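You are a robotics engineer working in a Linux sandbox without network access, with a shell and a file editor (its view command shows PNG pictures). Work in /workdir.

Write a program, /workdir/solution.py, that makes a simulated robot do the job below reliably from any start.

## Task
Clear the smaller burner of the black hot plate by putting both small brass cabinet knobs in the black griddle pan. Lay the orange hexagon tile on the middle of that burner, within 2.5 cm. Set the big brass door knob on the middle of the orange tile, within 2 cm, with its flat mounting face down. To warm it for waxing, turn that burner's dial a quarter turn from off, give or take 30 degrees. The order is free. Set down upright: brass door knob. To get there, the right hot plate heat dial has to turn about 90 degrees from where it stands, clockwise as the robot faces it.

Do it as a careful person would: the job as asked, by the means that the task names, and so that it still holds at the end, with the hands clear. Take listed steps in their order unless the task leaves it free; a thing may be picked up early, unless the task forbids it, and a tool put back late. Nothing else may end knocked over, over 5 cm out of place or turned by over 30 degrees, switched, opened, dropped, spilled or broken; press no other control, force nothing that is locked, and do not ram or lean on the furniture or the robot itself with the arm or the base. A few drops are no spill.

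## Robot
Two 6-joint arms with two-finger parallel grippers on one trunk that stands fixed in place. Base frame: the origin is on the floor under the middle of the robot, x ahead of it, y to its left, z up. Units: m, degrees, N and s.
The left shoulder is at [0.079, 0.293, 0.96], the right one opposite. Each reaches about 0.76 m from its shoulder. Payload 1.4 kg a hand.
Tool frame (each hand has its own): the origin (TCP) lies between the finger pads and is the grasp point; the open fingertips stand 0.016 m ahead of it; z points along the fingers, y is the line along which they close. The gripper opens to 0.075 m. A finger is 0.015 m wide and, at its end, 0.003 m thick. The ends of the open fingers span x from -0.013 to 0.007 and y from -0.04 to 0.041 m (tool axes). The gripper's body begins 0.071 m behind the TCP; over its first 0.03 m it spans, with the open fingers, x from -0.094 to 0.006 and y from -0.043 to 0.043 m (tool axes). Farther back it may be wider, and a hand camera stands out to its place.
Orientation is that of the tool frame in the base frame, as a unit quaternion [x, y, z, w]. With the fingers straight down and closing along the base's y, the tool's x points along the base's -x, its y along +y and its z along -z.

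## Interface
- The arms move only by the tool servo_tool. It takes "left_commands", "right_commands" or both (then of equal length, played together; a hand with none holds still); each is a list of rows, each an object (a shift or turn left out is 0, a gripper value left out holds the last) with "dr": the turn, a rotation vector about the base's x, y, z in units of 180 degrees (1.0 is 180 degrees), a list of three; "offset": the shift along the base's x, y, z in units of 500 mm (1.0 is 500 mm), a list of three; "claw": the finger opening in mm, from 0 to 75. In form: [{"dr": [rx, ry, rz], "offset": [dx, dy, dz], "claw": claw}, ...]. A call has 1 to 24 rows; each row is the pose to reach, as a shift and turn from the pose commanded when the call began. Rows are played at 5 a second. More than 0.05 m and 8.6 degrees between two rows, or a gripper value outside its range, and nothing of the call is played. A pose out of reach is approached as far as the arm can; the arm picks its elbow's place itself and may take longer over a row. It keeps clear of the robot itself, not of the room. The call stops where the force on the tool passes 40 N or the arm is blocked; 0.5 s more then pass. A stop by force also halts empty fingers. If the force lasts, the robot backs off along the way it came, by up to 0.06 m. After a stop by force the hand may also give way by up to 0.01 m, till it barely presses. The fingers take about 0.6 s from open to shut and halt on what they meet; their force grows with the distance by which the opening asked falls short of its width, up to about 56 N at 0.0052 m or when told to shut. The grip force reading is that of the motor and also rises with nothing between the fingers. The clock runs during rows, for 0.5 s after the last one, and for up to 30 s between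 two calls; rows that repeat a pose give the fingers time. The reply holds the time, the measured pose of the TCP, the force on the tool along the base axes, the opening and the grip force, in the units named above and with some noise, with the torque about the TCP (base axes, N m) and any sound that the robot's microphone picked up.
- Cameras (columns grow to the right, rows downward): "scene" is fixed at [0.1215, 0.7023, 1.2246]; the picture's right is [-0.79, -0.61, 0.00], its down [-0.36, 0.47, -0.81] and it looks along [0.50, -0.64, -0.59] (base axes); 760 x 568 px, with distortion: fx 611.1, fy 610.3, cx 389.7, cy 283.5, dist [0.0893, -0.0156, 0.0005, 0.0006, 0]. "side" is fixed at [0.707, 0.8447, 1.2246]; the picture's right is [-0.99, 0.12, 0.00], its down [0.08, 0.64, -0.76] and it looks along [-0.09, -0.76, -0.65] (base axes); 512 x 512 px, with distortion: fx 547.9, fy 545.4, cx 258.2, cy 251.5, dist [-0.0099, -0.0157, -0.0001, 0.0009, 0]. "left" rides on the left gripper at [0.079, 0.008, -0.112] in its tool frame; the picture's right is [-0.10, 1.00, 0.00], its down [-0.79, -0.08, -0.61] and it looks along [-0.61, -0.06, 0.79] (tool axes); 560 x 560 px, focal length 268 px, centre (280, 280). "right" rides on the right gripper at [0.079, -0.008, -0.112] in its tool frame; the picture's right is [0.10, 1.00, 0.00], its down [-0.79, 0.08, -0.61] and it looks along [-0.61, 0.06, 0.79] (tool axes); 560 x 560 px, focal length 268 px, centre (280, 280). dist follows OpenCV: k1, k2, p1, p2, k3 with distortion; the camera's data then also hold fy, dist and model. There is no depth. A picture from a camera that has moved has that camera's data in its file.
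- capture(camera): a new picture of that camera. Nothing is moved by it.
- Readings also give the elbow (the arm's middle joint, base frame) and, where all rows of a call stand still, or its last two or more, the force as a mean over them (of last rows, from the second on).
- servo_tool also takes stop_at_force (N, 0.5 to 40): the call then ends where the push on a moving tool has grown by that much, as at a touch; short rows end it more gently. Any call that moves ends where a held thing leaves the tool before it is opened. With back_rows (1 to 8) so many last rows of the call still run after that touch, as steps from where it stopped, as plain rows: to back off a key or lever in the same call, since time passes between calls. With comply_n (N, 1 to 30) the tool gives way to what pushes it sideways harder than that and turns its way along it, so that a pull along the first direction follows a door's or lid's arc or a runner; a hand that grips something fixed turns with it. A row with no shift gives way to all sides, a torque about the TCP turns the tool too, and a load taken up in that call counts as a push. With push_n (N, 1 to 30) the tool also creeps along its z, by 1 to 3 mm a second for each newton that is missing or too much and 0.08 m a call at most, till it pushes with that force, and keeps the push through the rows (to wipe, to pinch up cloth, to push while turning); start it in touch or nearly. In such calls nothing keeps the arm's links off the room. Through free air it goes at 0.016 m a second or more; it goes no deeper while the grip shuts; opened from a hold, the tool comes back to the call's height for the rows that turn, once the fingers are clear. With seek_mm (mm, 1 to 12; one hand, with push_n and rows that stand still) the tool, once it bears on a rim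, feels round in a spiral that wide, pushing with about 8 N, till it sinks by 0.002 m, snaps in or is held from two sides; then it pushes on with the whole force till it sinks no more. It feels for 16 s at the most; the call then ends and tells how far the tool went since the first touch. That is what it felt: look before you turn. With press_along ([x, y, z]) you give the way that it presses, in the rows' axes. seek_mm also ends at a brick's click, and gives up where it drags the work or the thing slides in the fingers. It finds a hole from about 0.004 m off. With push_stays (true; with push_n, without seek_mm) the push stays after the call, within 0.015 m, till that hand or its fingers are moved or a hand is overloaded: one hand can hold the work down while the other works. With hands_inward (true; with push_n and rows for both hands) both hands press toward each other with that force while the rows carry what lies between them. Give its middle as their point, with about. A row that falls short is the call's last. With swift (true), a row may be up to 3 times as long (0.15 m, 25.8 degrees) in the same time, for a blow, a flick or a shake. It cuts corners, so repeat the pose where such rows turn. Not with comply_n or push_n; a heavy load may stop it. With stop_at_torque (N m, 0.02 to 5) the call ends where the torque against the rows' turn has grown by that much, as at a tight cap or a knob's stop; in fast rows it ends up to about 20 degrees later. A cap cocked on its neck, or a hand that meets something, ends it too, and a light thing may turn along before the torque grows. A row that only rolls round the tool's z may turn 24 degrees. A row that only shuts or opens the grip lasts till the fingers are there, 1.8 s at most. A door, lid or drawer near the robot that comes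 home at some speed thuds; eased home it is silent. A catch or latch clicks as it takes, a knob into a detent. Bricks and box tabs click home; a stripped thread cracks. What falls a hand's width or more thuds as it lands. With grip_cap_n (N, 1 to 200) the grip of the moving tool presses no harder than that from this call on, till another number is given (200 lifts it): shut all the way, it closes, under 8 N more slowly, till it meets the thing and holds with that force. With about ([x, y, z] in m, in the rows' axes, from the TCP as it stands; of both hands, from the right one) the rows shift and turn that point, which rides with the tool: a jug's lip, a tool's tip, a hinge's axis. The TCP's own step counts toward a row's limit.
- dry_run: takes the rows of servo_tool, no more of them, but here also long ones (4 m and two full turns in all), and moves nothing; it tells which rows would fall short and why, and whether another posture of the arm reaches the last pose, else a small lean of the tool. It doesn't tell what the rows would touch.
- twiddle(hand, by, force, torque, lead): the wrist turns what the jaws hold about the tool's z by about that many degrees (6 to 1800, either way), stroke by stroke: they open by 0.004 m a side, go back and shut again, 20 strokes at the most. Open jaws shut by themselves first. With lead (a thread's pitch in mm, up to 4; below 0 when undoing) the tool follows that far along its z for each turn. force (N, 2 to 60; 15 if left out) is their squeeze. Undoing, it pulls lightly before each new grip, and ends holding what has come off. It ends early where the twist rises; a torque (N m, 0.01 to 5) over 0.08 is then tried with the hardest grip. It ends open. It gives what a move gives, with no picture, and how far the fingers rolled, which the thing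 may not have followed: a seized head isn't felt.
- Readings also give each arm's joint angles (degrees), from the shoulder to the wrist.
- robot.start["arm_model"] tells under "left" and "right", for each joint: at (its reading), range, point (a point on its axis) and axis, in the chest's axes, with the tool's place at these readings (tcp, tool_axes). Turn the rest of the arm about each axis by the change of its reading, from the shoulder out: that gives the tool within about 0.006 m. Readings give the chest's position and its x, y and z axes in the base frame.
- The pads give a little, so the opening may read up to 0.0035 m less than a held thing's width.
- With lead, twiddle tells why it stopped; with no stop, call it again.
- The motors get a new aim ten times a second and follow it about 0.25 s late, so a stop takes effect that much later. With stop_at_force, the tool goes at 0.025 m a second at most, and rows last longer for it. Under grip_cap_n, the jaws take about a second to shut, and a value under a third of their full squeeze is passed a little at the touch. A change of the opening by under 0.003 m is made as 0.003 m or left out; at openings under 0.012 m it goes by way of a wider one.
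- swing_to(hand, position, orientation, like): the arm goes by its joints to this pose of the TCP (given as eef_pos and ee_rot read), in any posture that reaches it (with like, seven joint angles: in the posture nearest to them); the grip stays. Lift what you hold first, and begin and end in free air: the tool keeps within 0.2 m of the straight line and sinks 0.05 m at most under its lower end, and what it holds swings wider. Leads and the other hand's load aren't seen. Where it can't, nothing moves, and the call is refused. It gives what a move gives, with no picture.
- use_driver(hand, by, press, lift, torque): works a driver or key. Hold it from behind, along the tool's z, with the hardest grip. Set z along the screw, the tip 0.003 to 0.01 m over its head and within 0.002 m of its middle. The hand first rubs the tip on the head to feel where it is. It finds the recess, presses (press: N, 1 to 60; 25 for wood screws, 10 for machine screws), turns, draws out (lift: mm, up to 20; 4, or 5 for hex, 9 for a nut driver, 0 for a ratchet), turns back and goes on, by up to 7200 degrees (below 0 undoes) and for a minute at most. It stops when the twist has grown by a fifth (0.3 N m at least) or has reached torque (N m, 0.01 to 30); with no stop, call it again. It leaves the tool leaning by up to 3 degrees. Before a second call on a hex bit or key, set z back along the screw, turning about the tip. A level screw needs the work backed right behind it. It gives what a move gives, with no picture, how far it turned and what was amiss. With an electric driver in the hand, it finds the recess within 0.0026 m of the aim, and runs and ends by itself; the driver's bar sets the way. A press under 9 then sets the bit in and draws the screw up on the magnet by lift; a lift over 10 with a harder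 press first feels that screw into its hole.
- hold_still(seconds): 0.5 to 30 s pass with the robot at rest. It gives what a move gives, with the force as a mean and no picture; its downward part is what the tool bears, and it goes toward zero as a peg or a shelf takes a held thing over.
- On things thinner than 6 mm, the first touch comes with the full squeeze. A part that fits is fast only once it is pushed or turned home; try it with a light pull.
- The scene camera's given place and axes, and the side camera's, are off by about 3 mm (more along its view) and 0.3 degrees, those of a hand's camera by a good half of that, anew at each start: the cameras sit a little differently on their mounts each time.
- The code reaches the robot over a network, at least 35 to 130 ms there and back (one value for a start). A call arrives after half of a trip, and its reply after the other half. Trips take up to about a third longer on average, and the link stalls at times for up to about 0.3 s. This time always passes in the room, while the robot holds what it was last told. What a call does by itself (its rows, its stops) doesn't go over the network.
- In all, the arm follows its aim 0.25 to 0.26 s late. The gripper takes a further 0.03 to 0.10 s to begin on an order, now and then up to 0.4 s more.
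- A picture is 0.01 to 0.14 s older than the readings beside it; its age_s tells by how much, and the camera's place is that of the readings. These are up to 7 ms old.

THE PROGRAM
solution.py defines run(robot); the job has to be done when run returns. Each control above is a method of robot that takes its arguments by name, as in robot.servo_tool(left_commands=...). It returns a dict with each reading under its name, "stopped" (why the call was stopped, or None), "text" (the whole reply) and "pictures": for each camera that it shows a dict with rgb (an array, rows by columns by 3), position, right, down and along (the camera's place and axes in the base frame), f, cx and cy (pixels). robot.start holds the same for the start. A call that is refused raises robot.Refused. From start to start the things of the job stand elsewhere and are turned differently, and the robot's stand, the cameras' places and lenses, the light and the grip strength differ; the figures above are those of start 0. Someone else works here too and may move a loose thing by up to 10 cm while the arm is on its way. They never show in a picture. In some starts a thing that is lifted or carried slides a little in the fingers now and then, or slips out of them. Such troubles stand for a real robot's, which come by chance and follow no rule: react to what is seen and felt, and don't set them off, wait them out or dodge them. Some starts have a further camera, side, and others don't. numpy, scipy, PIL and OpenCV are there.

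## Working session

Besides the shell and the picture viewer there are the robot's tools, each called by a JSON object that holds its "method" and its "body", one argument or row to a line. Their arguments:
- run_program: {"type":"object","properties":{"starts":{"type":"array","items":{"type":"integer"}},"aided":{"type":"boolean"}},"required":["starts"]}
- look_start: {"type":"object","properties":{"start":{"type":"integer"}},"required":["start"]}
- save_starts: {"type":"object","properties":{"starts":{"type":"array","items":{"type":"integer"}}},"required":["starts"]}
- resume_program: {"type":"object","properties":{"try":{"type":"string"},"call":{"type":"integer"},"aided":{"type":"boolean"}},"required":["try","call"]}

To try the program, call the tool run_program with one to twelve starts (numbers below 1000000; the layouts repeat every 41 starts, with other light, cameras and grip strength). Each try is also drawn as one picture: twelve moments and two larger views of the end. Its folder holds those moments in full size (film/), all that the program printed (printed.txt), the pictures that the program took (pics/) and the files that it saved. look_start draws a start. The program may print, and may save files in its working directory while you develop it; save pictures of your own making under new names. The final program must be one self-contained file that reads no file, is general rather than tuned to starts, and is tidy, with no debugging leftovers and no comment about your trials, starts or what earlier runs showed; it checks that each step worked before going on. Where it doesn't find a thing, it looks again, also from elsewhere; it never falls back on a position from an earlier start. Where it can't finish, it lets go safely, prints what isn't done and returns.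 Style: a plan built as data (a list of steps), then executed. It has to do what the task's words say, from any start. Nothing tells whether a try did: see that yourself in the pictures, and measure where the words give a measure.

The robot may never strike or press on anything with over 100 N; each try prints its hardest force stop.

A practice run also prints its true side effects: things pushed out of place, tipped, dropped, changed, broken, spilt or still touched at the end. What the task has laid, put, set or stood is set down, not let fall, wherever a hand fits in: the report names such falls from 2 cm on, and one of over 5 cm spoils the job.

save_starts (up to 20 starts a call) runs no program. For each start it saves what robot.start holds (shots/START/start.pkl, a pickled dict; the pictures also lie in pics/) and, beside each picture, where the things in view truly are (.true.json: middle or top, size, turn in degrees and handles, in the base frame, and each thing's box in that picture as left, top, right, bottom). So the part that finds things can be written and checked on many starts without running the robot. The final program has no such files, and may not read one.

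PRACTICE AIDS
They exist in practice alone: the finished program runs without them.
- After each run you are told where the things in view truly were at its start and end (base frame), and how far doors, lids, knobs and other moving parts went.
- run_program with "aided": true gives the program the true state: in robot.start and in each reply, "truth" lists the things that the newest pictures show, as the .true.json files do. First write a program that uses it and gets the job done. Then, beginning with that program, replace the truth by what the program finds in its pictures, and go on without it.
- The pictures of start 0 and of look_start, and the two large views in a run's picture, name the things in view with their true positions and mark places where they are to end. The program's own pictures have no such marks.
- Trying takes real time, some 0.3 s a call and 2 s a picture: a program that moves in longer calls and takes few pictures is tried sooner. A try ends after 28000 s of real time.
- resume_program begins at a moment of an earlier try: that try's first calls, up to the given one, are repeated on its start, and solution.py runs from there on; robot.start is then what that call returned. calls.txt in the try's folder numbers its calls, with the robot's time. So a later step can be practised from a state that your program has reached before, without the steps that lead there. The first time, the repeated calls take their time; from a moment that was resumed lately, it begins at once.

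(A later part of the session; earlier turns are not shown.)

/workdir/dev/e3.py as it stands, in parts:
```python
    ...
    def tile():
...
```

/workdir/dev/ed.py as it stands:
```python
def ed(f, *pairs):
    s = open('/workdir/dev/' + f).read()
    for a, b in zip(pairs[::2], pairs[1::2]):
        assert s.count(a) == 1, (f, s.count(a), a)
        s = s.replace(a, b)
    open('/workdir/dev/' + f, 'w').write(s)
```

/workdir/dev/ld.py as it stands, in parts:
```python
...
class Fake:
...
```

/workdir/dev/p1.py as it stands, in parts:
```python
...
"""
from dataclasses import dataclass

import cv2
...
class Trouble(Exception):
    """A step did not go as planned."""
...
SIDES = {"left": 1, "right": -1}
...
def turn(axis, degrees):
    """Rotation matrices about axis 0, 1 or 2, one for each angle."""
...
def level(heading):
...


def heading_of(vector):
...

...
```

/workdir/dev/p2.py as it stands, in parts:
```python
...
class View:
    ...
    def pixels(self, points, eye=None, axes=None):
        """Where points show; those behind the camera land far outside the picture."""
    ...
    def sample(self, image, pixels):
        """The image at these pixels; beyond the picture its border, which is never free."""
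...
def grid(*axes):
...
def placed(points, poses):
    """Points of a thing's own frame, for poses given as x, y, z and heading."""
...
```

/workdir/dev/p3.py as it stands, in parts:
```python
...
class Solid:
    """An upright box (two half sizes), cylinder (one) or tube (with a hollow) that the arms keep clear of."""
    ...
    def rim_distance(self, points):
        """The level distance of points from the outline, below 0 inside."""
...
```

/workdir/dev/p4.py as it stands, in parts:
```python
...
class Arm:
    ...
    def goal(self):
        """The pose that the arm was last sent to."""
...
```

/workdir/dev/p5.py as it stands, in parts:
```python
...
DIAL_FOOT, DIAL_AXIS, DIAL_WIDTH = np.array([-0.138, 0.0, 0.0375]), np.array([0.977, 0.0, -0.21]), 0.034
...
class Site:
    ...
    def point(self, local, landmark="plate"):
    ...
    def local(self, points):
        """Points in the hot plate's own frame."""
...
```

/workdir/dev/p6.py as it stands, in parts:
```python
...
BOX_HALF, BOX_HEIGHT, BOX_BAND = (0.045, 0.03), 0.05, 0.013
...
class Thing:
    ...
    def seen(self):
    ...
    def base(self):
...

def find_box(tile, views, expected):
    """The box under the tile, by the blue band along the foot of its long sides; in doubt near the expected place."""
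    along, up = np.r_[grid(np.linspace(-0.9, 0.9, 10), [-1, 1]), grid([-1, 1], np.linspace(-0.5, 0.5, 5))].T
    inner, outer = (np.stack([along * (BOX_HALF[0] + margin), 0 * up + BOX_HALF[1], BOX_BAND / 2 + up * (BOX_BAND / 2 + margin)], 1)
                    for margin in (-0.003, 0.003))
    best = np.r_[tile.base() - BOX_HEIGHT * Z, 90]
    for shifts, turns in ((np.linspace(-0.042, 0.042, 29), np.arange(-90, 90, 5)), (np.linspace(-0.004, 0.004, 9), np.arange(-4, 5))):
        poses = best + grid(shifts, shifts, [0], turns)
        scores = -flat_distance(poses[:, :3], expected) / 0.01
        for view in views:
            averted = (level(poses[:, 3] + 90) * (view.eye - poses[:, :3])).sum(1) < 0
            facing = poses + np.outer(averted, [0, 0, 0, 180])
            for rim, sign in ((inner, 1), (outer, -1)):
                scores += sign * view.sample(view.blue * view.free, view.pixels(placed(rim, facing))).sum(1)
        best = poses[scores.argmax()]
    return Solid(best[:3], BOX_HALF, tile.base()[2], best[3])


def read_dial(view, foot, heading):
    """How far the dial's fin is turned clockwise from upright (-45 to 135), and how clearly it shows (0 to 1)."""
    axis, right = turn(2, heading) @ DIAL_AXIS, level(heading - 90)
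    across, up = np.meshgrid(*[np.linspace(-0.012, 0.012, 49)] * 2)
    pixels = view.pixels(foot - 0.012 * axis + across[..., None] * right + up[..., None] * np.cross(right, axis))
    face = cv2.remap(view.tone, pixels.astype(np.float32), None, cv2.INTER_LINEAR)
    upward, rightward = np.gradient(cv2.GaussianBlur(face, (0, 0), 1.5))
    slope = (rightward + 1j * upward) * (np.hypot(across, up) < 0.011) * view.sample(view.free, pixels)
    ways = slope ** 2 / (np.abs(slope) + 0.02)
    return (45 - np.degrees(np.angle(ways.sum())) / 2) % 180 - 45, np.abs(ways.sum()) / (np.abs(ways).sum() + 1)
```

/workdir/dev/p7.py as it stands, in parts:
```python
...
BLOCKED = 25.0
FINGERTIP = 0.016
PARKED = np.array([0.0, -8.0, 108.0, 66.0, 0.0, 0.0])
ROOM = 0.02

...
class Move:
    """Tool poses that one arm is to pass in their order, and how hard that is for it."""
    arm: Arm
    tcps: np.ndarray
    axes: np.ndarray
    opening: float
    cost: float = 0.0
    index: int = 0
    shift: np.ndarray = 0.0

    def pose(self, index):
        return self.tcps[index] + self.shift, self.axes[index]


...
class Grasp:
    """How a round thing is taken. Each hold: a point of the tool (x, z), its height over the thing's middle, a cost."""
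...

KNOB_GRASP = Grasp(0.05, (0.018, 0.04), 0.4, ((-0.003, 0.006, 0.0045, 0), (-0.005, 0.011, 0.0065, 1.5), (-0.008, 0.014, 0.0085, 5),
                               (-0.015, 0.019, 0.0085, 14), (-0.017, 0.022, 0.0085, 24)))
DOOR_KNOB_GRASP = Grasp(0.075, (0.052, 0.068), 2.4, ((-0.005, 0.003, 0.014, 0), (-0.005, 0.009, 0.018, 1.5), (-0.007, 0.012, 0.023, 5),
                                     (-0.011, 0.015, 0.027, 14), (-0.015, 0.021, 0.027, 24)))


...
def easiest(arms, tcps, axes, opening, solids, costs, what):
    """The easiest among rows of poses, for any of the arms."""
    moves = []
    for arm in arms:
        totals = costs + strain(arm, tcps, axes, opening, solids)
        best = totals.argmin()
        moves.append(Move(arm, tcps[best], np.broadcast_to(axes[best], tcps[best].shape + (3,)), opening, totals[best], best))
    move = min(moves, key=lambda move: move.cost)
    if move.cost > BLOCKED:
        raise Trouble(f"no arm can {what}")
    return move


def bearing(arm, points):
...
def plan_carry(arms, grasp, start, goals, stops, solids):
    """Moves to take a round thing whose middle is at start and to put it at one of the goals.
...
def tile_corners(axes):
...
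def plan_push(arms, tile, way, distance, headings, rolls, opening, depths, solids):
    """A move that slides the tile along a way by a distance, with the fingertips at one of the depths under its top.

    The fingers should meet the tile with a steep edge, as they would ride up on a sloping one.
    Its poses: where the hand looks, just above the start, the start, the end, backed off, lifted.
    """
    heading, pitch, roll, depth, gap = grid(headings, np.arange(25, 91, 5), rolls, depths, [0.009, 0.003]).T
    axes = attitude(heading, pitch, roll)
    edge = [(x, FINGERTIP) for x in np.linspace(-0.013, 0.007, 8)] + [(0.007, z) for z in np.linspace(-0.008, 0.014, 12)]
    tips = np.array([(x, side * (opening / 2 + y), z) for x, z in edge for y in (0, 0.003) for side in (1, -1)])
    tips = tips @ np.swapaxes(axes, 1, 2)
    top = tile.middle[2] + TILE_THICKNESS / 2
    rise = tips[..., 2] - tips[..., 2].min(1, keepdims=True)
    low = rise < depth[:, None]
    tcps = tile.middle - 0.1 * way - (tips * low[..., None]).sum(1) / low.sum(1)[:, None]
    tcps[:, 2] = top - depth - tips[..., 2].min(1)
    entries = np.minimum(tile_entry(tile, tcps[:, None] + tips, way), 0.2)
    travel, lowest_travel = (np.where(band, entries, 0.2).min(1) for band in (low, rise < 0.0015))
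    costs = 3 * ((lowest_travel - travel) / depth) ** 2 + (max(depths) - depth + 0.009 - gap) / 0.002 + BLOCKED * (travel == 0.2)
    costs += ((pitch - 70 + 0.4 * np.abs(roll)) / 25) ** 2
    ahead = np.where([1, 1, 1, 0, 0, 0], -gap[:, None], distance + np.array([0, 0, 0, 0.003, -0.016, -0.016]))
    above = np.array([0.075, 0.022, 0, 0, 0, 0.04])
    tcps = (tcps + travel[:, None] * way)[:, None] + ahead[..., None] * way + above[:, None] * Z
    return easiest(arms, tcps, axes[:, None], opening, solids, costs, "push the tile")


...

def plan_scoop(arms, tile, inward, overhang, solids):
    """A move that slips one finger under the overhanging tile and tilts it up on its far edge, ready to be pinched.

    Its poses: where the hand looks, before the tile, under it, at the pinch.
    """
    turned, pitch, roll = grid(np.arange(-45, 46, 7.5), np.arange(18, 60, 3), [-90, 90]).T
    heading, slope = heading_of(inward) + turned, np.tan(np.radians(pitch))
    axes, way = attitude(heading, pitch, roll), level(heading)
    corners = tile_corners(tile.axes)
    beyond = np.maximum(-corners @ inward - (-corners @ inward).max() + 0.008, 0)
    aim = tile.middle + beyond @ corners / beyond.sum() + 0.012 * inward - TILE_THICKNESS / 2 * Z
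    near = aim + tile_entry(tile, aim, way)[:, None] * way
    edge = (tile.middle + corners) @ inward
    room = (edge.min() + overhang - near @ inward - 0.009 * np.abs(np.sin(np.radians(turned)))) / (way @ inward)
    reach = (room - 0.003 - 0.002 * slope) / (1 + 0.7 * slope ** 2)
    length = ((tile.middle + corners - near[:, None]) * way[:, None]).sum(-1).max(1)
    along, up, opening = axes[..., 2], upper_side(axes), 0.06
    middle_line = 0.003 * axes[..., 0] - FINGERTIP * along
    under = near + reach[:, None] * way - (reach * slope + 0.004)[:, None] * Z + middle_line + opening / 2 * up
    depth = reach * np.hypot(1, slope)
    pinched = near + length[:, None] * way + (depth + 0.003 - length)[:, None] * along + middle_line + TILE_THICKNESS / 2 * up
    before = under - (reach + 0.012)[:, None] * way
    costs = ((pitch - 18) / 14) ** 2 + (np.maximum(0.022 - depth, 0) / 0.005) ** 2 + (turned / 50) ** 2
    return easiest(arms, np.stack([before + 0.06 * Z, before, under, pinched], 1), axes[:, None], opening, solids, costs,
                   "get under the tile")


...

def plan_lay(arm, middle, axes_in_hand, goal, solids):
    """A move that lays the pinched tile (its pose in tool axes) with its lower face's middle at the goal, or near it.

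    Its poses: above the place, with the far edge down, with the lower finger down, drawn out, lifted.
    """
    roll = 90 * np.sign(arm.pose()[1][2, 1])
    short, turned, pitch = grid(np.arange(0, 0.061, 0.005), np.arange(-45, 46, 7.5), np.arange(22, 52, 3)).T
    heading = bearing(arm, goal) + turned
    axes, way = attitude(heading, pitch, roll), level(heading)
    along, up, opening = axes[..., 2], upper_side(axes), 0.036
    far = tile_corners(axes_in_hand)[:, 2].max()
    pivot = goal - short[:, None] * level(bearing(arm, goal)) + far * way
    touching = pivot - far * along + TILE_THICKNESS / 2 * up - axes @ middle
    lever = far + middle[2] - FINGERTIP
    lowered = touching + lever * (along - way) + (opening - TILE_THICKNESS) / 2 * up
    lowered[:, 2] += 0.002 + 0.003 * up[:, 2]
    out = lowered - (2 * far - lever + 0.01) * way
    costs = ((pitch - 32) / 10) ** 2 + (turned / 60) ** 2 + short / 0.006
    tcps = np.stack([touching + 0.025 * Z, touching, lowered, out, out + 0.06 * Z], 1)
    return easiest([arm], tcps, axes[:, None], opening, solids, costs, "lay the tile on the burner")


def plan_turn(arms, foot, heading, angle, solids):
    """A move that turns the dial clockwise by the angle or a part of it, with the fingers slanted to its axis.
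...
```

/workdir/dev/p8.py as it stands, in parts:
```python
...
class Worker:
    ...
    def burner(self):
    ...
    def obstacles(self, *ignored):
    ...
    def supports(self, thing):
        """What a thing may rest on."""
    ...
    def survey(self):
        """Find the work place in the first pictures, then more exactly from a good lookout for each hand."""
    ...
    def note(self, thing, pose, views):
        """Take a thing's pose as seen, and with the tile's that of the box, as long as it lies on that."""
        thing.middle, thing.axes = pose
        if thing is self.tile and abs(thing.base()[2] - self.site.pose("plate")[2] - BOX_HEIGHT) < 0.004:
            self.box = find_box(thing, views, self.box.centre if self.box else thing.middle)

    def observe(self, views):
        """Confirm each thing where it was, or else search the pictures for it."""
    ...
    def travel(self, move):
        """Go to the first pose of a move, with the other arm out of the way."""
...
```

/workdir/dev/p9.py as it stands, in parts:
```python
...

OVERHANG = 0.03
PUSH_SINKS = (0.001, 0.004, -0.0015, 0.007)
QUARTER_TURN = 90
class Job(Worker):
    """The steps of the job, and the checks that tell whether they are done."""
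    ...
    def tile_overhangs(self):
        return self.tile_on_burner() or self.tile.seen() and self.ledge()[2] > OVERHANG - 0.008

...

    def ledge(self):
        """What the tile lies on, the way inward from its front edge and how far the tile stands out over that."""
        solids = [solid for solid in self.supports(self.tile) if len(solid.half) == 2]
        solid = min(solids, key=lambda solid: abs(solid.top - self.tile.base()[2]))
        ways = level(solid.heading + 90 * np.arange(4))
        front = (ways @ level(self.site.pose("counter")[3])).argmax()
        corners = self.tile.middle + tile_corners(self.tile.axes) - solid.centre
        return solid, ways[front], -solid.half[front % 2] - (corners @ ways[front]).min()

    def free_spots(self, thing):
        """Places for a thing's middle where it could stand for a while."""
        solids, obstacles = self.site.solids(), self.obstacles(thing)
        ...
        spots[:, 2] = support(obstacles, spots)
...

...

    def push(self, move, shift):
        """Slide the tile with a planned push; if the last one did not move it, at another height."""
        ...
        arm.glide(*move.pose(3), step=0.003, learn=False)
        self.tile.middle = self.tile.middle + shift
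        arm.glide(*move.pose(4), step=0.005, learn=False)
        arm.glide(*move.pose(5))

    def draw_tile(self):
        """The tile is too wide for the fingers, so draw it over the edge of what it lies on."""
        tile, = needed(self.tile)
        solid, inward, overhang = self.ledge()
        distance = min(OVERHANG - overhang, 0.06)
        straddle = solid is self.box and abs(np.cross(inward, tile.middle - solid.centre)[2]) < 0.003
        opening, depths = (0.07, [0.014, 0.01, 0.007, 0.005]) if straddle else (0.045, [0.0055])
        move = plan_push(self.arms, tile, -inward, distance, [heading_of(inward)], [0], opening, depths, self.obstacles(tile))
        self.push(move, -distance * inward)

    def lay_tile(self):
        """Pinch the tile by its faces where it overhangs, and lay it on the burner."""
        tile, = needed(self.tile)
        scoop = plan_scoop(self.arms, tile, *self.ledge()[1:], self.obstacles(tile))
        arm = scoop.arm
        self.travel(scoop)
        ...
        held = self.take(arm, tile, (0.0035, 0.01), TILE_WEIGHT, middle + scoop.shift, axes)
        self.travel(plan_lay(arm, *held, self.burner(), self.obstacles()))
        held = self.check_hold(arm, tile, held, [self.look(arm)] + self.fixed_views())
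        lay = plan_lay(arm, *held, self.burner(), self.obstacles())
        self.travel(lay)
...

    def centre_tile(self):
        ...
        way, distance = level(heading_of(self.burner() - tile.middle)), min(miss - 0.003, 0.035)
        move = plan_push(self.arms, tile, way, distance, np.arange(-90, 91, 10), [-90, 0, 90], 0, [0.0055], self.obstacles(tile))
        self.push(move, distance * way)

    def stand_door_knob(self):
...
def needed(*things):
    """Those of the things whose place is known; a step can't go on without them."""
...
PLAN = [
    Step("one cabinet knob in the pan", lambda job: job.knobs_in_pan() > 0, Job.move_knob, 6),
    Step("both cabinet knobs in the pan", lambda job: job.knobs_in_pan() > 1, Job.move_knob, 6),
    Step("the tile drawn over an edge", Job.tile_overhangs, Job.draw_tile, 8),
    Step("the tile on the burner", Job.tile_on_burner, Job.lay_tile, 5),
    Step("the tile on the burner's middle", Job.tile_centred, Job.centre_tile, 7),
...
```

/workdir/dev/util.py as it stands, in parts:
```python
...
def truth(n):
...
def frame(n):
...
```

```bash
cd /workdir/dev; python - <<'E'
from ed import ed
s=open('p6.py').read(); a=s.index('def find_box'); b=s.index('def read_dial')
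s=s[:a]+'''def find_box(tile, views, box):
    """The box under the tile, by the blue band along the foot of its long sides.

    Unless the pictures clearly say otherwise, it is where it was last seen, or else under the tile's middle.
    """
    along, up = np.r_[grid(np.linspace(-0.9, 0.9, 10), [-1, 1]), grid([-1, 1], np.linspace(-0.5, 0.5, 5))].T
    inner, outer = (np.stack([along * (BOX_HALF[0] + margin), 0 * up + BOX_HALF[1], BOX_BAND / 2 + up * (BOX_BAND / 2 + margin)], 1)
                    for margin in (-0.003, 0.003))
    foot, shifts = np.r_[tile.base() - BOX_HEIGHT * Z, 0], np.linspace(-0.042, 0.042, 29)
    likely = foot + grid([0], [0], [0], np.arange(180))
    if box and box.rim_distance(tile.middle) < 0:
        likely = np.array([[*box.centre, box.heading]])
    poses = np.r_[likely, foot + grid(shifts, shifts, [0], np.arange(0, 180, 4))]
    scores = 14.0 * (np.arange(len(poses)) < len(likely))
    for view in views:
        averted = (level(poses[:, 3] + 90) * (view.eye - poses[:, :3])).sum(1) < 0
        facing = poses + np.outer(averted, [0, 0, 0, 180])
        for rim, sign in ((inner, 1), (outer, -1)):
            scores += sign * view.sample(view.blue * view.free, view.pixels(placed(rim, facing))).sum(1)
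    best = poses[scores.argmax()]
    return Solid(best[:3], BOX_HALF, tile.base()[2], best[3])


'''+s[b:]
open('p6.py','w').write(s)
ed('p8.py','self.box.centre if self.box else thing.middle)','self.box)')
E
cat > t24.py <<'E'
from ld import *
for n in eval(sys.argv[1]):
    r=Fake(n,n%2==0); j=Job(r); S=j.site; c,R=frame(n)
    F=[S.view(k) for k in S.fixed]; H=[S.view(k) for k in SIDES]; ok=S.survey(F,H); j.observe(H+F); T=truth(n); out=[]
    if not j.tile.seen(): print(n,'no tile'); continue
    mk=lambda d:Solid(S.point([-.14+d,-.235,0]),BOX_HALF,.49,S.values[3])
    for V,b in ((F+H,None),(F[:1],mk(0)),(F,mk(.012)),(F+H,mk(.012))):
        t0=time.time(); b=find_box(j.tile,V,b); out+=[np.rint((S.local(b.centre)[:2]-[-.14,-.235])*1e3).astype(int),round((b.heading-S.values[3]+90)%180-90),'|']
    print(n,len(F),*out,round(time.time()-t0,1),flush=True)
E
(OMP_NUM_THREADS=1 python t24.py "range(0,21)" > o1.txt & OMP_NUM_THREADS=1 python t24.py "range(21,41)" > o2.txt; wait); cat o1.txt o2.txt
```

```text
0 2 [1 0] 1 | [0 0] 0 | [ 1 -3] 4 | [ 1 -3] 4 | 0.6
1 1 [1 0] 1 | [0 0] 0 | [12  0] 0 | [1 0] 3 | 0.4
2 2 [0 0] 2 | [0 0] 0 | [12  0] 0 | [12  0] 0 | 0.7
3 1 [0 1] -1 | [0 0] 0 | [12  0] 0 | [12  0] 0 | 0.5
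4 2 [0 1] -1 | [0 0] 0 | [12  0] 0 | [12  0] 0 | 0.7
5 1 [0 0] -2 | [0 0] 0 | [12  0] 0 | [ 0 -3] 0 | 0.5
6 2 [0 0] -1 | [0 0] 0 | [0 0] 0 | [0 0] 0 | 0.7
7 1 [-2  1] 0 | [0 0] 0 | [12  0] 0 | [12  0] 0 | 0.4
8 2 [-1 -1] 1 | [0 0] 0 | [12  0] 0 | [-1 -4] 0 | 0.7
9 1 [0 1] -1 | [0 0] 0 | [12  0] 0 | [12  0] 0 | 0.5
10 2 [ 0 -1] 0 | [0 0] 0 | [12  0] 0 | [ 3 -1] 4 | 0.8
11 1 [1 0] 0 | [0 0] 0 | [12  0] 0 | [-2 -3] 0 | 0.6
12 2 [0 0] 1 | [0 0] 0 | [12  0] 0 | [12  0] 0 | 0.7
13 1 [0 1] 1 | [0 0] 0 | [12  0] 0 | [ 0 -2] 0 | 0.6
14 2 [0 1] 2 | [0 0] 0 | [12  0] 0 | [-3 -2] 4 | 0.7
15 1 [0 0] 1 | [0 0] 0 | [ 3 -3] 4 | [ 0 -3] 0 | 0.5
16 2 [0 0] 1 | [0 0] 0 | [12  0] 0 | [12  0] 0 | 0.7
17 1 [ 1 -1] -3 | [0 0] 0 | [12  0] 0 | [-2 -1] -4 | 0.5
18 2 [ 0 -1] 2 | [0 0] 0 | [12  0] 0 | [ 0 -1] 0 | 0.7
19 1 [ 0 -1] -1 | [0 0] 0 | [12  0] 0 | [ 0 -4] 0 | 0.5
20 2 [0 0] 0 | [0 0] 0 | [12  0] 0 | [0 0] 0 | 0.7
21 1 [1 1] -1 | [0 0] 0 | [12  0] 0 | [ 1 -2] 0 | 0.5
22 2 [1 0] 2 | [0 0] 0 | [ 1 -3] 4 | [ 1 -3] 0 | 0.6
23 1 [0 0] 4 | [0 0] 0 | [12  0] 0 | [ 0 -3] 0 | 0.5
24 2 [0 1] -1 | [0 0] 0 | [12  0] 0 | [12  0] 0 | 0.6
25 1 [1 1] 2 | [0 0] 0 | [12  0] 0 | [-2 -2] 0 | 0.5
26 2 [0 1] 1 | [0 0] 0 | [12  0] 0 | [0 1] 0 | 0.7
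27 1 [0 2] 0 | [0 0] 0 | [12  0] 0 | [ 0 -1] 0 | 0.5
28 2 [0 0] -1 | [0 0] 0 | [12  0] 0 | [-2 -3] 1 | 0.6
29 1 [ 1 -1] 1 | [0 0] 0 | [-2 -4] 0 | [-2 -1] 0 | 0.5
30 2 [ 0 -2] 0 | [0 0] 0 | [ 0 -2] 0 | [ 0 -2] 0 | 0.7
31 1 [1 1] 0 | [0 0] 0 | [ 1 -2] 4 | [-2 -2] 0 | 0.5
32 2 [0 0] 0 | [0 0] 0 | [12  0] 0 | [12  0] 0 | 0.7
33 1 [ 0 -3] 4 | [0 0] 0 | [12  0] 0 | [12  0] 0 | 0.5
34 2 [0 0] 2 | [0 0] 0 | [12  0] 0 | [12  0] 0 | 0.7
35 1 [1 0] 0 | [0 0] 0 | [12  0] 0 | [1 0] 0 | 0.5
36 2 [1 1] 0 | [0 0] 0 | [ 1 -3] 5 | [-1 -1] 1 | 0.7
37 1 [1 0] 0 | [0 0] 0 | [12  0] 0 | [12  0] 0 | 0.5
38 2 [1 1] 0 | [0 0] 0 | [ 1 -2] 4 | [ 1 -2] 0 | 0.8
39 1 [0 0] 0 | [0 0] 0 | [12  0] 0 | [ 0 -3] 0 | 0.6
40 2 [0 0] 1 | [0 0] 0 | [12  0] 0 | [-3 -3] 4 | 0.7
```

```bash
cd /workdir/dev; python - <<'E'
from ed import ed
ed('p6.py','np.linspace(-0.5, 0.5, 5)','np.linspace(-0.5, 0.5, 10)')
s=open('p9.py').read(); a=s.index('    def ledge(self):'); b=s.index('    def free_spots')
s=s[:a]+'''    def ledges(self):
        """For each edge of what the tile lies on: the way inward, how far the tile stands out and how far it may."""
        solids = [solid for solid in self.supports(self.tile) if len(solid.half) == 2]
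        solid = min(solids, key=lambda solid: abs(solid.top - self.tile.base()[2]))
        for inward, half in zip(level(solid.heading + 90 * np.arange(4)), 2 * solid.half):
            extent = -(tile_corners(self.tile.axes) @ inward).min()
            yield inward, extent - half - (self.tile.middle - solid.centre) @ inward, OVERHANG_SHARE * extent

    def scoops(self):
        """The moves that could take the tile where it lies."""
        return possible(plan_scoop, [(self.arms, self.tile, inward, overhang, self.obstacles(self.tile))
                                     for inward, overhang, most in self.ledges() if overhang > most - 0.008])

'''+s[b:]
a=s.index('    def draw_tile(self):'); b=s.index('        arm = scoop.arm')
s=s[:a]+'''    def draw_tile(self):
        """The tile is too wide for the fingers, so slide it out over the handiest edge of what it lies on."""
        tile, = needed(self.tile)
        ledges = [(self.arms, tile, inward, most - overhang, most, self.box, self.obstacles(tile))
                  for inward, overhang, most in self.ledges() if most - overhang > 0.004]
        self.push(cheapest(possible(plan_draw, ledges), "slide the tile over an edge"))

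    def lay_tile(self):
        """Pinch the tile by its faces where it overhangs, and lay it on the burner."""
        tile, = needed(self.tile)
        scoop = cheapest(self.scoops(), "get under the tile")
'''+s[b:]
open('p9.py','w').write(s)
ed('p9.py','OVERHANG = 0.03\n','OVERHANG_SHARE = 0.68\n',
'self.ledge()[2] > OVERHANG - 0.008','bool(self.scoops())',
'def push(self, move, shift):','def push(self, move):',
'''        self.tile.middle = self.tile.middle + shift
''','''        self.tile.middle = self.tile.middle + move.slide
''',
'''        move = plan_push(self.arms, tile, way, distance, np.arange(-90, 91, 10), [-90, 0, 90], 0, [0.0055], self.obstacles(tile))
        self.push(move, distance * way)
''','''        self.push(plan_nudge(self.arms, tile, way, distance, self.obstacles(tile)))
''')
ed('p7.py','''    shift: np.ndarray = 0.0
''','''    shift: np.ndarray = 0.0
    slide: np.ndarray = 0.0
''','''    move = min(moves, key=lambda move: move.cost)
    if move.cost > BLOCKED:
        raise Trouble(f"no arm can {what}")
    return move
''','''    return cheapest(moves, what)


def cheapest(moves, what):
    move = min(moves, key=lambda move: move.cost, default=None)
    if move is None or move.cost > BLOCKED:
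        raise Trouble(f"no arm can {what}")
    return move


def possible(plan, cases):
    """The moves for those of the cases that can be planned."""
    moves = []
    for case in cases:
        with suppress(Trouble):
            moves.append(plan(*case))
    return moves
''','''    return easiest(arms, tcps, axes[:, None], opening, solids, costs, "push the tile")
''','''    return replace(easiest(arms, tcps, axes[:, None], opening, solids, costs, "push the tile"), slide=distance * way)


def plan_nudge(arms, tile, way, distance, solids):
    """A push with the shut fingers, from any side."""
    return plan_push(arms, tile, way, distance, np.arange(-90, 91, 10), [-90, 0, 90], 0, [PUSH_DEPTH], solids)


def plan_draw(arms, tile, inward, distance, overhang, box, solids):
    """A push that brings the tile toward an overhang at which it can be taken, best with two fingers behind it."""
    scoop = plan_scoop(arms, replace(tile, middle=tile.middle - distance * inward), inward, overhang, solids)
    stroke = arms, tile, -inward, min(distance, 0.06)
    ways = [(0.045, [PUSH_DEPTH])]
    if box and box.rim_distance(tile.middle) < 0.003 - min(box.half) and abs(inward @ level(box.heading)) > 0.9:
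        ways.append((0.07, [0.014, 0.01, 0.007, 0.005]))
    moves = possible(plan_push, [(*stroke, [heading_of(inward)], [0], opening, depths, solids) for opening, depths in ways])
    moves += possible(plan_nudge, [(*stroke, solids)])
    move = cheapest([replace(move, cost=move.cost + (0.07 - move.opening) / 0.02) for move in moves], "push the tile")
    return replace(move, cost=move.cost + scoop.cost + distance / 0.03)
''','FINGERTIP = 0.016\n','FINGERTIP = 0.016\nPUSH_DEPTH = 0.0055\n')
ed('p1.py','from dataclasses import dataclass\n','from contextlib import suppress\nfrom dataclasses import dataclass, replace\n')
E
grep -n "post_init" -A4 p6.py
```

```text
23:    def __post_init__(self):
24-        self.radius, self.height = self.pieces[..., 0].max(), self.pieces[..., 2].max()
25-        self.pieces = self.pieces - self.height / 2 * Z
26-
27-    def seen(self):
```

```bash
cd /workdir/dev; python - <<'E'
from ed import ed
ed('p6.py','''        self.radius, self.height = self.pieces[..., 0].max(), self.pieces[..., 2].max()
        self.pieces = self.pieces - self.height / 2 * Z
''','''        self.radius, self.height = self.pieces[..., 0].max(), np.ptp(self.pieces[..., 2])
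        self.pieces = self.pieces - (self.pieces[..., 2].max() - self.height / 2) * Z
''')
ed('p7.py','''def plan_draw(arms, tile, inward, distance, overhang, box, solids):
    """A push that brings the tile toward an overhang at which it can be taken, best with two fingers behind it."""
''','''def plan_draw(arms, tile, inward, distance, overhang, solids):
    """A push toward an overhang at which the tile can be taken, best with two fingers astride what it lies on."""
''','''    ways = [(0.045, [PUSH_DEPTH])]
    if box and box.rim_distance(tile.middle) < 0.003 - min(box.half) and abs(inward @ level(box.heading)) > 0.9:
        ways.append((0.07, [0.014, 0.01, 0.007, 0.005]))
    moves = possible(plan_push, [(*stroke, [heading_of(inward)], [0], opening, depths, solids) for opening, depths in ways])
''','''    moves = possible(plan_push, [(*stroke, [heading_of(inward)], [0], opening, depths, solids)
                                 for opening, depths in ((0.07, [0.014, 0.01, 0.007]), (0.045, [PUSH_DEPTH]))])
''','''(0.07 - move.opening) / 0.02)''','''(0.07 - move.opening) / 0.012)''',
'''KNOB_GRASP = Grasp(0.05, (0.018, 0.04), 0.4, ((-0.003, 0.006, 0.0045, 0), (-0.005, 0.011, 0.0065, 1.5), (-0.008, 0.014, 0.0085, 5),
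                               (-0.015, 0.019, 0.0085, 14), (-0.017, 0.022, 0.0085, 24)))''',
'''KNOB_GRASP = Grasp(0.05, (0.018, 0.04), 0.4, (
    (-0.003, 0.006, 0.0045, 0), (-0.005, 0.011, 0.0065, 1.5), (-0.008, 0.014, 0.0085, 5), (-0.009, 0.018, 0.0085, 12),
    (-0.01, 0.02, 0.009, 18), (-0.011, 0.022, 0.009, 24), (-0.012, 0.024, 0.009, 30)))''',
'''DOOR_KNOB_GRASP = Grasp(0.075, (0.052, 0.068), 2.4, ((-0.005, 0.003, 0.014, 0), (-0.005, 0.009, 0.018, 1.5), (-0.007, 0.012, 0.023, 5),
                                     (-0.011, 0.015, 0.027, 14), (-0.015, 0.021, 0.027, 24)))''',
'''DOOR_KNOB_GRASP = Grasp(0.075, (0.052, 0.068), 2.4, (
    (-0.005, 0.003, 0.014, 0), (-0.005, 0.009, 0.018, 1.5), (-0.007, 0.012, 0.023, 5), (-0.008, 0.016, 0.026, 12),
    (-0.01, 0.02, 0.026, 18), (-0.012, 0.024, 0.027, 24)))''')
ed('p9.py','most - overhang, most, self.box, self.obstacles','most - overhang, most, self.obstacles',
'''if most - overhang > 0.004]''','''if 0.004 < most - overhang < 0.5]''')
E
cat > t11.py <<'E'
from ld import *
np.set_printoptions(precision=3,suppress=True,linewidth=220)
def desc(m,k=-1):
    R=m.axes[k]; return '%s c%.1f h%d p%d'%(m.arm.side[0].upper(),m.cost,round(heading_of(R[:,2])),round(-np.degrees(np.arcsin(R[2,2]))))
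def tr(f):
    try: return f()
    except Trouble as e: return 'XXXX'
rng=np.random.default_rng(int(sys.argv[2]) if len(sys.argv)>2 else 0)
for n in eval(sys.argv[1]):
    r=Fake(n); j=Job(r); A=j.arms; S=j.site; c,R=frame(n); h=heading_of(R[:,0]); t0=time.time()
    if len(sys.argv)>2:
        c=c+rng.normal(size=3)*.002
        for a in A: a.offset=rng.normal(size=6)*[1,.9,.9,1.8,1.8,2.5]
    S.values[:9]=[*c[:2],.44+c[2],h,*(c+R@[-.02,.24,0])[:2],*(c+R@[-.2396,-.415,0])[:2],h]
    j.box=Solid(S.point([-.14,-.235,0]),BOX_HALF,.49+c[2],h); tile,door,k1,k2=j.things; T=truth(n)
    for t in (tile,door,k1,k2): t.axes=np.eye(3)
    tile.middle=S.point([-.14,-.235,.0535]); tile.axes=turn(2,h+30); door.middle=np.array([t['centre'] for t in T if 'door' in t['name']][0])
    k1.middle=S.point([-.05,.015,.0875]); k2.middle=S.point([.01,.035,.0875]); out=[]
    def carry(th,g,goals):
        a,b,p=plan_carry(A,g,th.middle,goals,j.free_spots(th),j.obstacles(th)); th.middle=p; out.append(desc(a)+'>c%.1f'%b.cost)
    def push(m): tile.middle=tile.middle+m.slide; out.append('push %d w%d '%(m.opening*1e3,heading_of(m.slide)-h)+desc(m))
    def lay():
        m=cheapest(j.scoops(),''); a=m.arm; a.pose=lambda:m.pose(-1)
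        l=plan_lay(a,np.array([0,0,.04]),turn(0,90),j.burner(),j.obstacles(tile)); s=l.index//130*5; out.append('scoop '+desc(m)+' lay '+desc(l)+' s%d'%s)
        tile.middle=j.burner()+.0035*Z-s/1e3*level(bearing(a,j.burner()))
    def dl(_):
        m,s=plan_turn(A,S.point(DIAL_FOOT),h,90-j.dial,j.obstacles()); j.dial+=s; out.append('dial '+desc(m,2)+' %d'%s)
    j.carry,j.push=carry,push
    for _ in range(14):
        st=next((s for s in PLAN if not s.done(j)),None)
        if st is None: break
        try: {Job.lay_tile:lambda _:lay(),Job.turn_dial:dl}.get(st.action,st.action)(j)
        except Trouble as e: out.append('XXXX '+str(e)); break
    print(n,c[:2],'|'.join(out),'%.0fs'%(time.time()-t0),flush=True)
E
(OMP_NUM_THREADS=1 python t11.py "range(0,21)" > o1.txt & OMP_NUM_THREADS=1 python t11.py "range(21,41)" > o2.txt; wait); cat o1.txt o2.txt
```

```text
0 [0.64  0.015] L c0.0 h-27 p52>c0.0|L c0.7 h-23 p36>c0.4|push 70 w-180 R c1.5 h0 p75|scoop R c0.2 h-22 p18 lay R c0.1 h36 p31 s0|R c0.6 h20 p32>c0.6|dial L c2.3 h-27 p25 90 25s
1 [0.513 0.251] L c0.0 h-10 p60>c0.0|L c0.0 h-2 p56>c0.0|push 0 w90 R c7.3 h30 p40|scoop L c0.5 h-38 p27 lay L c0.2 h9 p31 s0|L c10.9 h-19 p44>c9.1|dial L c2.7 h11 p27 90 24s
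2 [ 0.59  -0.035] L c0.0 h-34 p56>c0.0|L c0.1 h-29 p44>c0.1|push 70 w-180 R c1.7 h0 p75|scoop R c0.4 h-30 p21 lay R c0.1 h27 p31 s0|R c0.0 h1 p56>c0.0|dial R c1.8 h-21 p32 90 30s
3 [0.64  0.115] L c0.0 h-18 p56>c0.0|L c0.1 h-14 p48>c0.1|push 70 w-180 R c1.6 h0 p70|scoop R c0.2 h0 p24 lay R c7.0 h51 p34 s35|push 0 w35 L c0.3 h-50 p35|R c0.0 h13 p56>c0.0|L c0.0 h-36 p52>c0.0|dial L c1.4 h-21 p32 90 29s
4 [ 0.59  -0.035] L c0.0 h-34 p56>c0.0|L c0.1 h-29 p44>c0.1|push 70 w-180 R c1.7 h0 p75|scoop R c0.4 h-30 p21 lay R c0.1 h27 p31 s0|R c0.0 h10 p56>c0.0|dial R c1.8 h-21 p32 90 30s
5 [0.64  0.015] L c0.0 h-27 p52>c0.0|L c0.7 h-23 p36>c0.4|push 70 w-180 R c1.5 h0 p75|scoop R c0.2 h-22 p18 lay R c0.1 h36 p31 s0|R c0.7 h43 p32>c0.6|dial L c2.3 h-27 p25 90 24s
6 [ 0.64  -0.085] L c1.1 h-35 p32>c0.6|R c1.3 h23 p32>c2.0|push 70 w-180 R c1.7 h0 p75|scoop R c0.4 h30 p21 lay R c0.1 h20 p31 s0|R c0.1 h2 p48>c0.1|dial R c0.7 h-18 p25 90 22s
7 [0.64  0.015] L c0.0 h-27 p52>c0.0|L c0.7 h-23 p36>c0.4|push 70 w-180 R c1.5 h0 p75|scoop R c0.2 h-22 p18 lay R c0.1 h36 p31 s0|R c0.6 h23 p32>c0.6|dial L c2.3 h-27 p25 90 25s
8 [ 0.59  -0.135] R c0.0 h21 p56>c0.0|R c0.0 h20 p52>c0.0|push 70 w-180 R c1.5 h0 p75|scoop R c0.2 h22 p21 lay R c0.1 h17 p31 s0|R c0.0 h-7 p56>c0.0|dial R c1.9 h-28 p20 90 26s
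9 [0.54  0.115] L c0.0 h-22 p56>c0.0|L c0.0 h-17 p56>c0.0|push 45 w89 R c3.3 h-90 p80|scoop L c0.1 h-83 p21 lay L c0.1 h-21 p31 s0|R c0.1 h16 p44>c0.1|dial L c5.3 h-6 p40 45|dial L c1.3 h-6 p40 45 29s
10 [0.59  0.015] L c0.0 h-29 p56>c0.0|L c0.0 h-25 p52>c0.0|push 70 w-180 R c1.5 h0 p75|scoop R c0.2 h-22 p18 lay R c0.1 h31 p31 s0|R c0.0 h2 p52>c0.1|dial L c4.7 h-12 p30 45|dial L c0.7 h-12 p30 45 28s
11 [0.64  0.015] L c0.0 h-27 p52>c0.0|L c0.7 h-23 p36>c0.4|push 70 w-180 R c1.5 h0 p75|scoop R c0.2 h-22 p18 lay R c0.1 h36 p31 s0|R c0.6 h19 p32>c0.6|dial L c2.3 h-27 p25 90 22s
12 [0.59  0.165] L c0.0 h-14 p56>c0.0|L c0.0 h-10 p56>c0.0|push 70 w-180 R c2.2 h0 p75|scoop L c1.0 h-30 p27 lay L c0.1 h-14 p31 s0|R c0.0 h25 p56>c0.0|L c0.0 h-34 p56>c0.0|dial L c2.0 h-16 p44 90 32s
13 [0.59  0.065] L c0.0 h-25 p56>c0.0|L c0.0 h-20 p56>c0.0|push 70 w-180 R c1.5 h0 p75|scoop R c0.3 h-15 p24 lay R c0.1 h35 p31 s0|R c0.2 h10 p40>c0.2|dial L c2.8 h-39 p35 90 28s
14 [0.59  0.065] L c0.0 h-25 p56>c0.0|L c0.0 h-20 p56>c0.0|push 70 w-180 R c1.5 h0 p75|scoop R c0.3 h-15 p24 lay R c0.1 h35 p31 s0|R c0.2 h7 p40>c0.2|dial L c2.8 h-39 p35 90 29s
15 [0.59  0.015] L c0.0 h-29 p56>c0.0|L c0.0 h-25 p52>c0.0|push 70 w-180 R c1.5 h0 p75|scoop R c0.2 h-22 p18 lay R c0.1 h31 p31 s0|R c0.0 h9 p52>c0.1|dial L c4.7 h-12 p30 45|dial L c0.7 h-12 p30 45 28s
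16 [ 0.59  -0.035] L c0.0 h-34 p56>c0.0|L c0.1 h-29 p44>c0.1|push 70 w-180 R c1.7 h0 p75|scoop R c0.4 h-30 p21 lay R c0.1 h27 p31 s0|R c0.0 h2 p56>c0.0|dial R c1.8 h-21 p32 90 30s
17 [0.64  0.015] L c0.0 h-27 p52>c0.0|L c0.7 h-23 p36>c0.4|push 70 w-180 R c1.5 h0 p75|scoop R c0.2 h-22 p18 lay R c0.1 h36 p31 s0|R c0.6 h19 p32>c0.6|dial L c2.3 h-27 p25 90 23s
18 [ 0.64  -0.035] L c0.1 h-31 p44>c0.1|L c10.0 h-27 p32>c3.0|push 70 w-180 R c1.6 h0 p75|scoop R c0.4 h-30 p18 lay R c0.1 h25 p31 s0|R c0.2 h17 p44>c0.2|dial R c1.0 h-15 p28 90 22s
19 [0.64  0.015] L c0.0 h-27 p52>c0.0|L c0.7 h-23 p36>c0.4|push 70 w-180 R c1.5 h0 p75|scoop R c0.2 h-22 p18 lay R c0.1 h36 p31 s0|R c0.7 h-19 p32>c0.6|dial L c2.3 h-27 p25 90 22s
20 [0.69  0.065] L c0.1 h-21 p44>c0.1|L c13.5 h-17 p32>c12.5|push 70 w-180 R c2.2 h0 p60|scoop R c0.1 h-7 p21 lay R c9.4 h45 p34 s50|push 0 w30 L c0.3 h-50 p35|push 0 w30 L c0.5 h-50 p40|R c10.3 h10 p36>c9.4|L c1.0 h-37 p24>c1.8|dial L c4.3 h-8 p24 45|dial L c0.3 h-8 p24 45 19s
21 [ 0.64  -0.035] L c0.1 h-31 p44>c0.1|L c10.0 h-27 p32>c3.0|push 70 w-180 R c1.6 h0 p75|scoop R c0.4 h-30 p18 lay R c0.1 h25 p31 s0|R c0.2 h18 p44>c0.2|dial R c1.0 h-15 p28 90 25s
22 [ 0.59  -0.035] L c0.0 h-34 p56>c0.0|L c0.1 h-29 p44>c0.1|push 70 w-180 R c1.7 h0 p75|scoop R c0.4 h-30 p21 lay R c0.1 h27 p31 s0|R c0.0 h-1 p56>c0.0|dial R c1.8 h-21 p32 90 30s
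23 [ 0.64  -0.085] L c1.1 h-35 p32>c0.6|R c1.3 h23 p32>c2.0|push 70 w-180 R c1.7 h0 p75|scoop R c0.4 h30 p21 lay R c0.1 h20 p31 s0|R c0.1 h-3 p48>c0.1|dial R c0.7 h-18 p25 90 23s
24 [0.59  0.165] L c0.0 h-14 p56>c0.0|L c0.0 h-10 p56>c0.0|push 70 w-180 R c2.2 h0 p75|scoop L c1.0 h-30 p27 lay L c0.1 h-14 p31 s0|R c0.0 h22 p56>c0.0|L c0.0 h-34 p56>c0.0|dial L c2.0 h-16 p44 90 34s
25 [0.64  0.115] L c0.0 h-18 p56>c0.0|L c0.1 h-14 p48>c0.1|push 70 w-180 R c1.6 h0 p70|scoop R c0.2 h0 p24 lay R c7.0 h51 p34 s35|push 0 w35 L c0.3 h-50 p35|R c0.1 h15 p48>c0.1|L c0.0 h-36 p52>c0.0|dial L c1.4 h-21 p32 90 29s
26 [0.59  0.065] L c0.0 h-25 p56>c0.0|L c0.0 h-20 p56>c0.0|push 70 w-180 R c1.5 h0 p75|scoop R c0.3 h-15 p24 lay R c0.1 h35 p31 s0|R c0.2 h9 p40>c0.2|dial L c2.8 h-39 p35 90 29s
27 [0.64  0.015] L c0.0 h-27 p52>c0.0|L c0.7 h-23 p36>c0.4|push 70 w-180 R c1.5 h0 p75|scoop R c0.2 h-22 p18 lay R c0.1 h36 p31 s0|R c0.6 h24 p32>c0.6|dial L c2.3 h-27 p25 90 24s
28 [ 0.463 -0.442] R c0.0 h-14 p56>c0.0|R c0.0 h-16 p52>c0.0|push 70 w180 R c2.3 h-45 p75|scoop R c1.0 h-90 p24 lay R c0.2 h-34 p34 s0|R c0.0 h-62 p56>c0.0|dial R c4.3 h-59 p17 45|dial R c0.3 h-59 p17 45 20s
29 [ 0.59  -0.035] L c0.0 h-34 p56>c0.0|L c0.1 h-29 p44>c0.1|push 70 w-180 R c1.7 h0 p75|scoop R c0.4 h-30 p21 lay R c0.1 h27 p31 s0|R c0.0 h7 p56>c0.0|dial R c1.8 h-21 p32 90 26s
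30 [ 0.59  -0.035] L c0.0 h-34 p56>c0.0|L c0.1 h-29 p44>c0.1|push 70 w-180 R c1.7 h0 p75|scoop R c0.4 h-30 p21 lay R c0.1 h27 p31 s0|R c0.0 h7 p56>c0.0|dial R c1.8 h-21 p32 90 27s
31 [ 0.64  -0.085] L c1.1 h-35 p32>c0.6|R c1.3 h23 p32>c2.0|push 70 w-180 R c1.7 h0 p75|scoop R c0.4 h30 p21 lay R c0.1 h20 p31 s0|R c0.1 h-3 p48>c0.1|dial R c0.7 h-18 p25 90 21s
32 [0.64  0.015] L c0.0 h-27 p52>c0.0|L c0.7 h-23 p36>c0.4|push 70 w-180 R c1.5 h0 p75|scoop R c0.2 h-22 p18 lay R c0.1 h36 p31 s0|R c0.6 h21 p32>c0.6|dial L c2.3 h-27 p25 90 22s
33 [ 0.59  -0.035] L c0.0 h-34 p56>c0.0|L c0.1 h-29 p44>c0.1|push 70 w-180 R c1.7 h0 p75|scoop R c0.4 h-30 p21 lay R c0.1 h27 p31 s0|R c0.0 h0 p56>c0.0|dial R c1.8 h-21 p32 90 29s
34 [ 0.54  -0.085] L c0.0 h-41 p56>c0.0|L c0.0 h-36 p52>c0.0|push 70 w-180 R c1.7 h0 p75|scoop R c0.5 h30 p21 lay R c0.1 h24 p31 s0|R c0.0 h-6 p56>c0.0|dial R c5.3 h-21 p32 45|dial R c1.3 h-21 p32 45 31s
35 [ 0.64  -0.035] L c0.1 h-31 p44>c0.1|L c10.0 h-27 p32>c3.0|push 70 w-180 R c1.6 h0 p75|scoop R c0.4 h-30 p18 lay R c0.1 h25 p31 s0|R c0.2 h-9 p44>c0.2|dial R c1.0 h-15 p28 90 22s
36 [ 0.534 -0.442] R c0.0 h-12 p52>c0.0|R c0.0 h-14 p52>c0.0|push 70 w180 R c1.8 h-45 p75|scoop R c0.6 h-82 p18 lay R c0.1 h-24 p31 s0|R c0.0 h-41 p56>c0.0|dial R c0.7 h-66 p18 90 17s
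37 [ 0.59  -0.035] L c0.0 h-34 p56>c0.0|L c0.1 h-29 p44>c0.1|push 70 w-180 R c1.7 h0 p75|scoop R c0.4 h-30 p21 lay R c0.1 h27 p31 s0|R c0.0 h5 p56>c0.0|dial R c1.8 h-21 p32 90 28s
38 [0.59  0.065] L c0.0 h-25 p56>c0.0|L c0.0 h-20 p56>c0.0|push 70 w-180 R c1.5 h0 p75|scoop R c0.3 h-15 p24 lay R c0.1 h35 p31 s0|R c0.4 h-12 p40>c0.2|dial L c2.8 h-39 p35 90 29s
39 [0.59  0.165] L c0.0 h-14 p56>c0.0|L c0.0 h-10 p56>c0.0|push 70 w-180 R c2.2 h0 p75|scoop L c1.0 h-30 p27 lay L c0.1 h-14 p31 s0|R c0.0 h24 p56>c0.0|L c0.0 h-34 p56>c0.0|dial L c2.0 h-16 p44 90 33s
40 [ 0.59  -0.035] L c0.0 h-34 p56>c0.0|L c0.1 h-29 p44>c0.1|push 70 w-180 R c1.7 h0 p75|scoop R c0.4 h-30 p21 lay R c0.1 h27 p31 s0|R c0.0 h-2 p56>c0.0|dial R c1.8 h-21 p32 90 28s
```

```bash
cd /workdir/dev; python - <<'E'
from ed import ed
ed('p7.py','''    return cheapest(moves, what)


def cheapest(moves, what):
    move = min(moves, key=lambda move: move.cost, default=None)
    if move is None or move.cost > BLOCKED:
        raise Trouble(f"no arm can {what}")
    return move
''','''    return cheapest([move for move in moves if move.cost < BLOCKED], what)


def cheapest(moves, what):
    if not moves:
        raise Trouble(f"no arm can {what}")
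    return min(moves, key=lambda move: move.cost)
''','''def plan_draw(arms, tile, inward, distance, overhang, solids):''','''def plan_draw(arms, tile, inward, distance, overhang, goal, solids):''',
'''    scoop = plan_scoop(arms, replace(tile, middle=tile.middle - distance * inward), inward, overhang, solids)
''','''    drawn = replace(tile, middle=tile.middle - distance * inward)
    scoop = cheapest(possible(plan_scoop, [(arm, drawn, inward, overhang, goal, solids) for arm in arms]), "get under the tile")
''','''def plan_scoop(arms, tile, inward, overhang, solids):''','''def plan_scoop(arm, tile, inward, overhang, goal, solids):''',
'''    Its poses: where the hand looks, before the tile, under it, at the pinch.
''','''    Its poses: where the hand looks, before the tile, under it, at the pinch. Its cost includes laying it at the goal.
''','''    return easiest(arms, np.stack([before + 0.06 * Z, before, under, pinched], 1), axes[:, None], opening, solids, costs,
                   "get under the tile")
''','''    tcps = np.stack([before + 0.06 * Z, before, under, pinched], 1)
    move = easiest([arm], tcps, axes[:, None], opening, solids, costs, "get under the tile")
    return replace(move, cost=move.cost + plan_lay(arm, move.axes[-1], 0.04 * Z, turn(0, 90), goal, solids).cost)
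''','''def plan_lay(arm, middle, axes_in_hand, goal, solids):''','''def plan_lay(arm, tool, middle, axes_in_hand, goal, solids):''',
'''    roll = 90 * np.sign(arm.pose()[1][2, 1])
''','''    roll = 90 * np.sign(tool[2, 1])
''')
ed('p9.py','''[(self.arms, self.tile, inward, overhang, self.obstacles(self.tile))
                                     for inward, overhang, most in self.ledges() if overhang > most - 0.008])''',
'''[(arm, self.tile, inward, overhang, self.burner(), self.obstacles(self.tile))
                                     for inward, overhang, most in self.ledges() if overhang > most - 0.008 for arm in self.arms])''',
'most - overhang, most, self.obstacles','most - overhang, most, self.burner(), self.obstacles',
'self.travel(plan_lay(arm, *held','self.travel(plan_lay(arm, scoop.axes[3], *held',
'lay = plan_lay(arm, *held','lay = plan_lay(arm, scoop.axes[3], *held')
E
sed -i 's/plan_lay(a,np.array/plan_lay(a,m.axes[-1],np.array/' t11.py
(OMP_NUM_THREADS=1 python t11.py "[1,3,20,9,12]" > o1.txt & OMP_NUM_THREADS=1 python t11.py "[13,0,34,28,6]" > o2.txt; wait); cat o1.txt o2.txt
```

```text
1 [0.513 0.251] L c0.0 h-10 p60>c0.0|L c0.0 h-2 p56>c0.0|push 0 w90 R c7.4 h30 p40|scoop L c0.7 h-38 p27 lay L c0.2 h9 p31 s0|L c10.9 h-19 p44>c9.1|dial L c2.7 h11 p27 90 24s
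3 [0.64  0.115] L c0.0 h-18 p56>c0.0|L c0.1 h-14 p48>c0.1|push 70 w-180 R c2.3 h0 p70|scoop L c0.9 h-30 p27 lay L c0.1 h-18 p31 s0|R c0.0 h13 p56>c0.0|L c0.0 h-36 p52>c0.0|dial L c1.4 h-21 p32 90 31s
20 [0.69  0.065] L c0.1 h-21 p44>c0.1|L c13.5 h-17 p32>c12.5|push 70 w-180 R c11.6 h0 p60|scoop R c9.5 h-7 p21 lay R c9.4 h45 p34 s50|push 0 w30 L c0.3 h-50 p35|push 0 w30 L c0.5 h-50 p40|R c10.3 h10 p36>c9.4|L c1.0 h-37 p24>c1.8|dial L c4.3 h-8 p24 45|dial L c0.3 h-8 p24 45 18s
9 [0.54  0.115] L c0.0 h-22 p56>c0.0|L c0.0 h-17 p56>c0.0|push 45 w89 R c3.5 h-90 p80|scoop L c0.2 h-83 p21 lay L c0.1 h-21 p31 s0|R c0.1 h16 p44>c0.1|dial L c5.3 h-6 p40 45|dial L c1.3 h-6 p40 45 37s
12 [0.59  0.165] L c0.0 h-14 p56>c0.0|L c0.0 h-10 p56>c0.0|push 70 w-180 R c2.4 h0 p75|scoop L c1.1 h-30 p27 lay L c0.1 h-14 p31 s0|R c0.0 h25 p56>c0.0|L c0.0 h-34 p56>c0.0|dial L c2.0 h-16 p44 90 36s
13 [0.59  0.065] L c0.0 h-25 p56>c0.0|L c0.0 h-20 p56>c0.0|push 70 w-180 R c1.7 h0 p75|scoop R c0.4 h-15 p24 lay R c0.1 h35 p31 s0|R c0.2 h10 p40>c0.2|dial L c2.8 h-39 p35 90 35s
0 [0.64  0.015] L c0.0 h-27 p52>c0.0|L c0.7 h-23 p36>c0.4|push 70 w-180 R c1.6 h0 p75|scoop R c0.3 h-22 p18 lay R c0.1 h36 p31 s0|R c0.6 h20 p32>c0.6|dial L c2.3 h-27 p25 90 24s
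34 [ 0.54  -0.085] L c0.0 h-41 p56>c0.0|L c0.0 h-36 p52>c0.0|push 70 w-180 R c1.9 h0 p75|scoop R c0.6 h30 p21 lay R c0.1 h24 p31 s0|R c0.0 h-6 p56>c0.0|dial R c5.3 h-21 p32 45|dial R c1.3 h-21 p32 45 35s
28 [ 0.463 -0.442] R c0.0 h-14 p56>c0.0|R c0.0 h-16 p52>c0.0|push 70 w180 R c2.5 h-45 p75|scoop R c1.2 h-90 p24 lay R c0.2 h-34 p34 s0|R c0.0 h-62 p56>c0.0|dial R c4.3 h-59 p17 45|dial R c0.3 h-59 p17 45 22s
6 [ 0.64  -0.085] L c1.1 h-35 p32>c0.6|R c1.3 h23 p32>c2.0|push 70 w-180 R c1.8 h0 p75|scoop R c0.5 h30 p21 lay R c0.1 h20 p31 s0|R c0.1 h2 p48>c0.1|dial R c0.7 h-18 p25 90 24s
```

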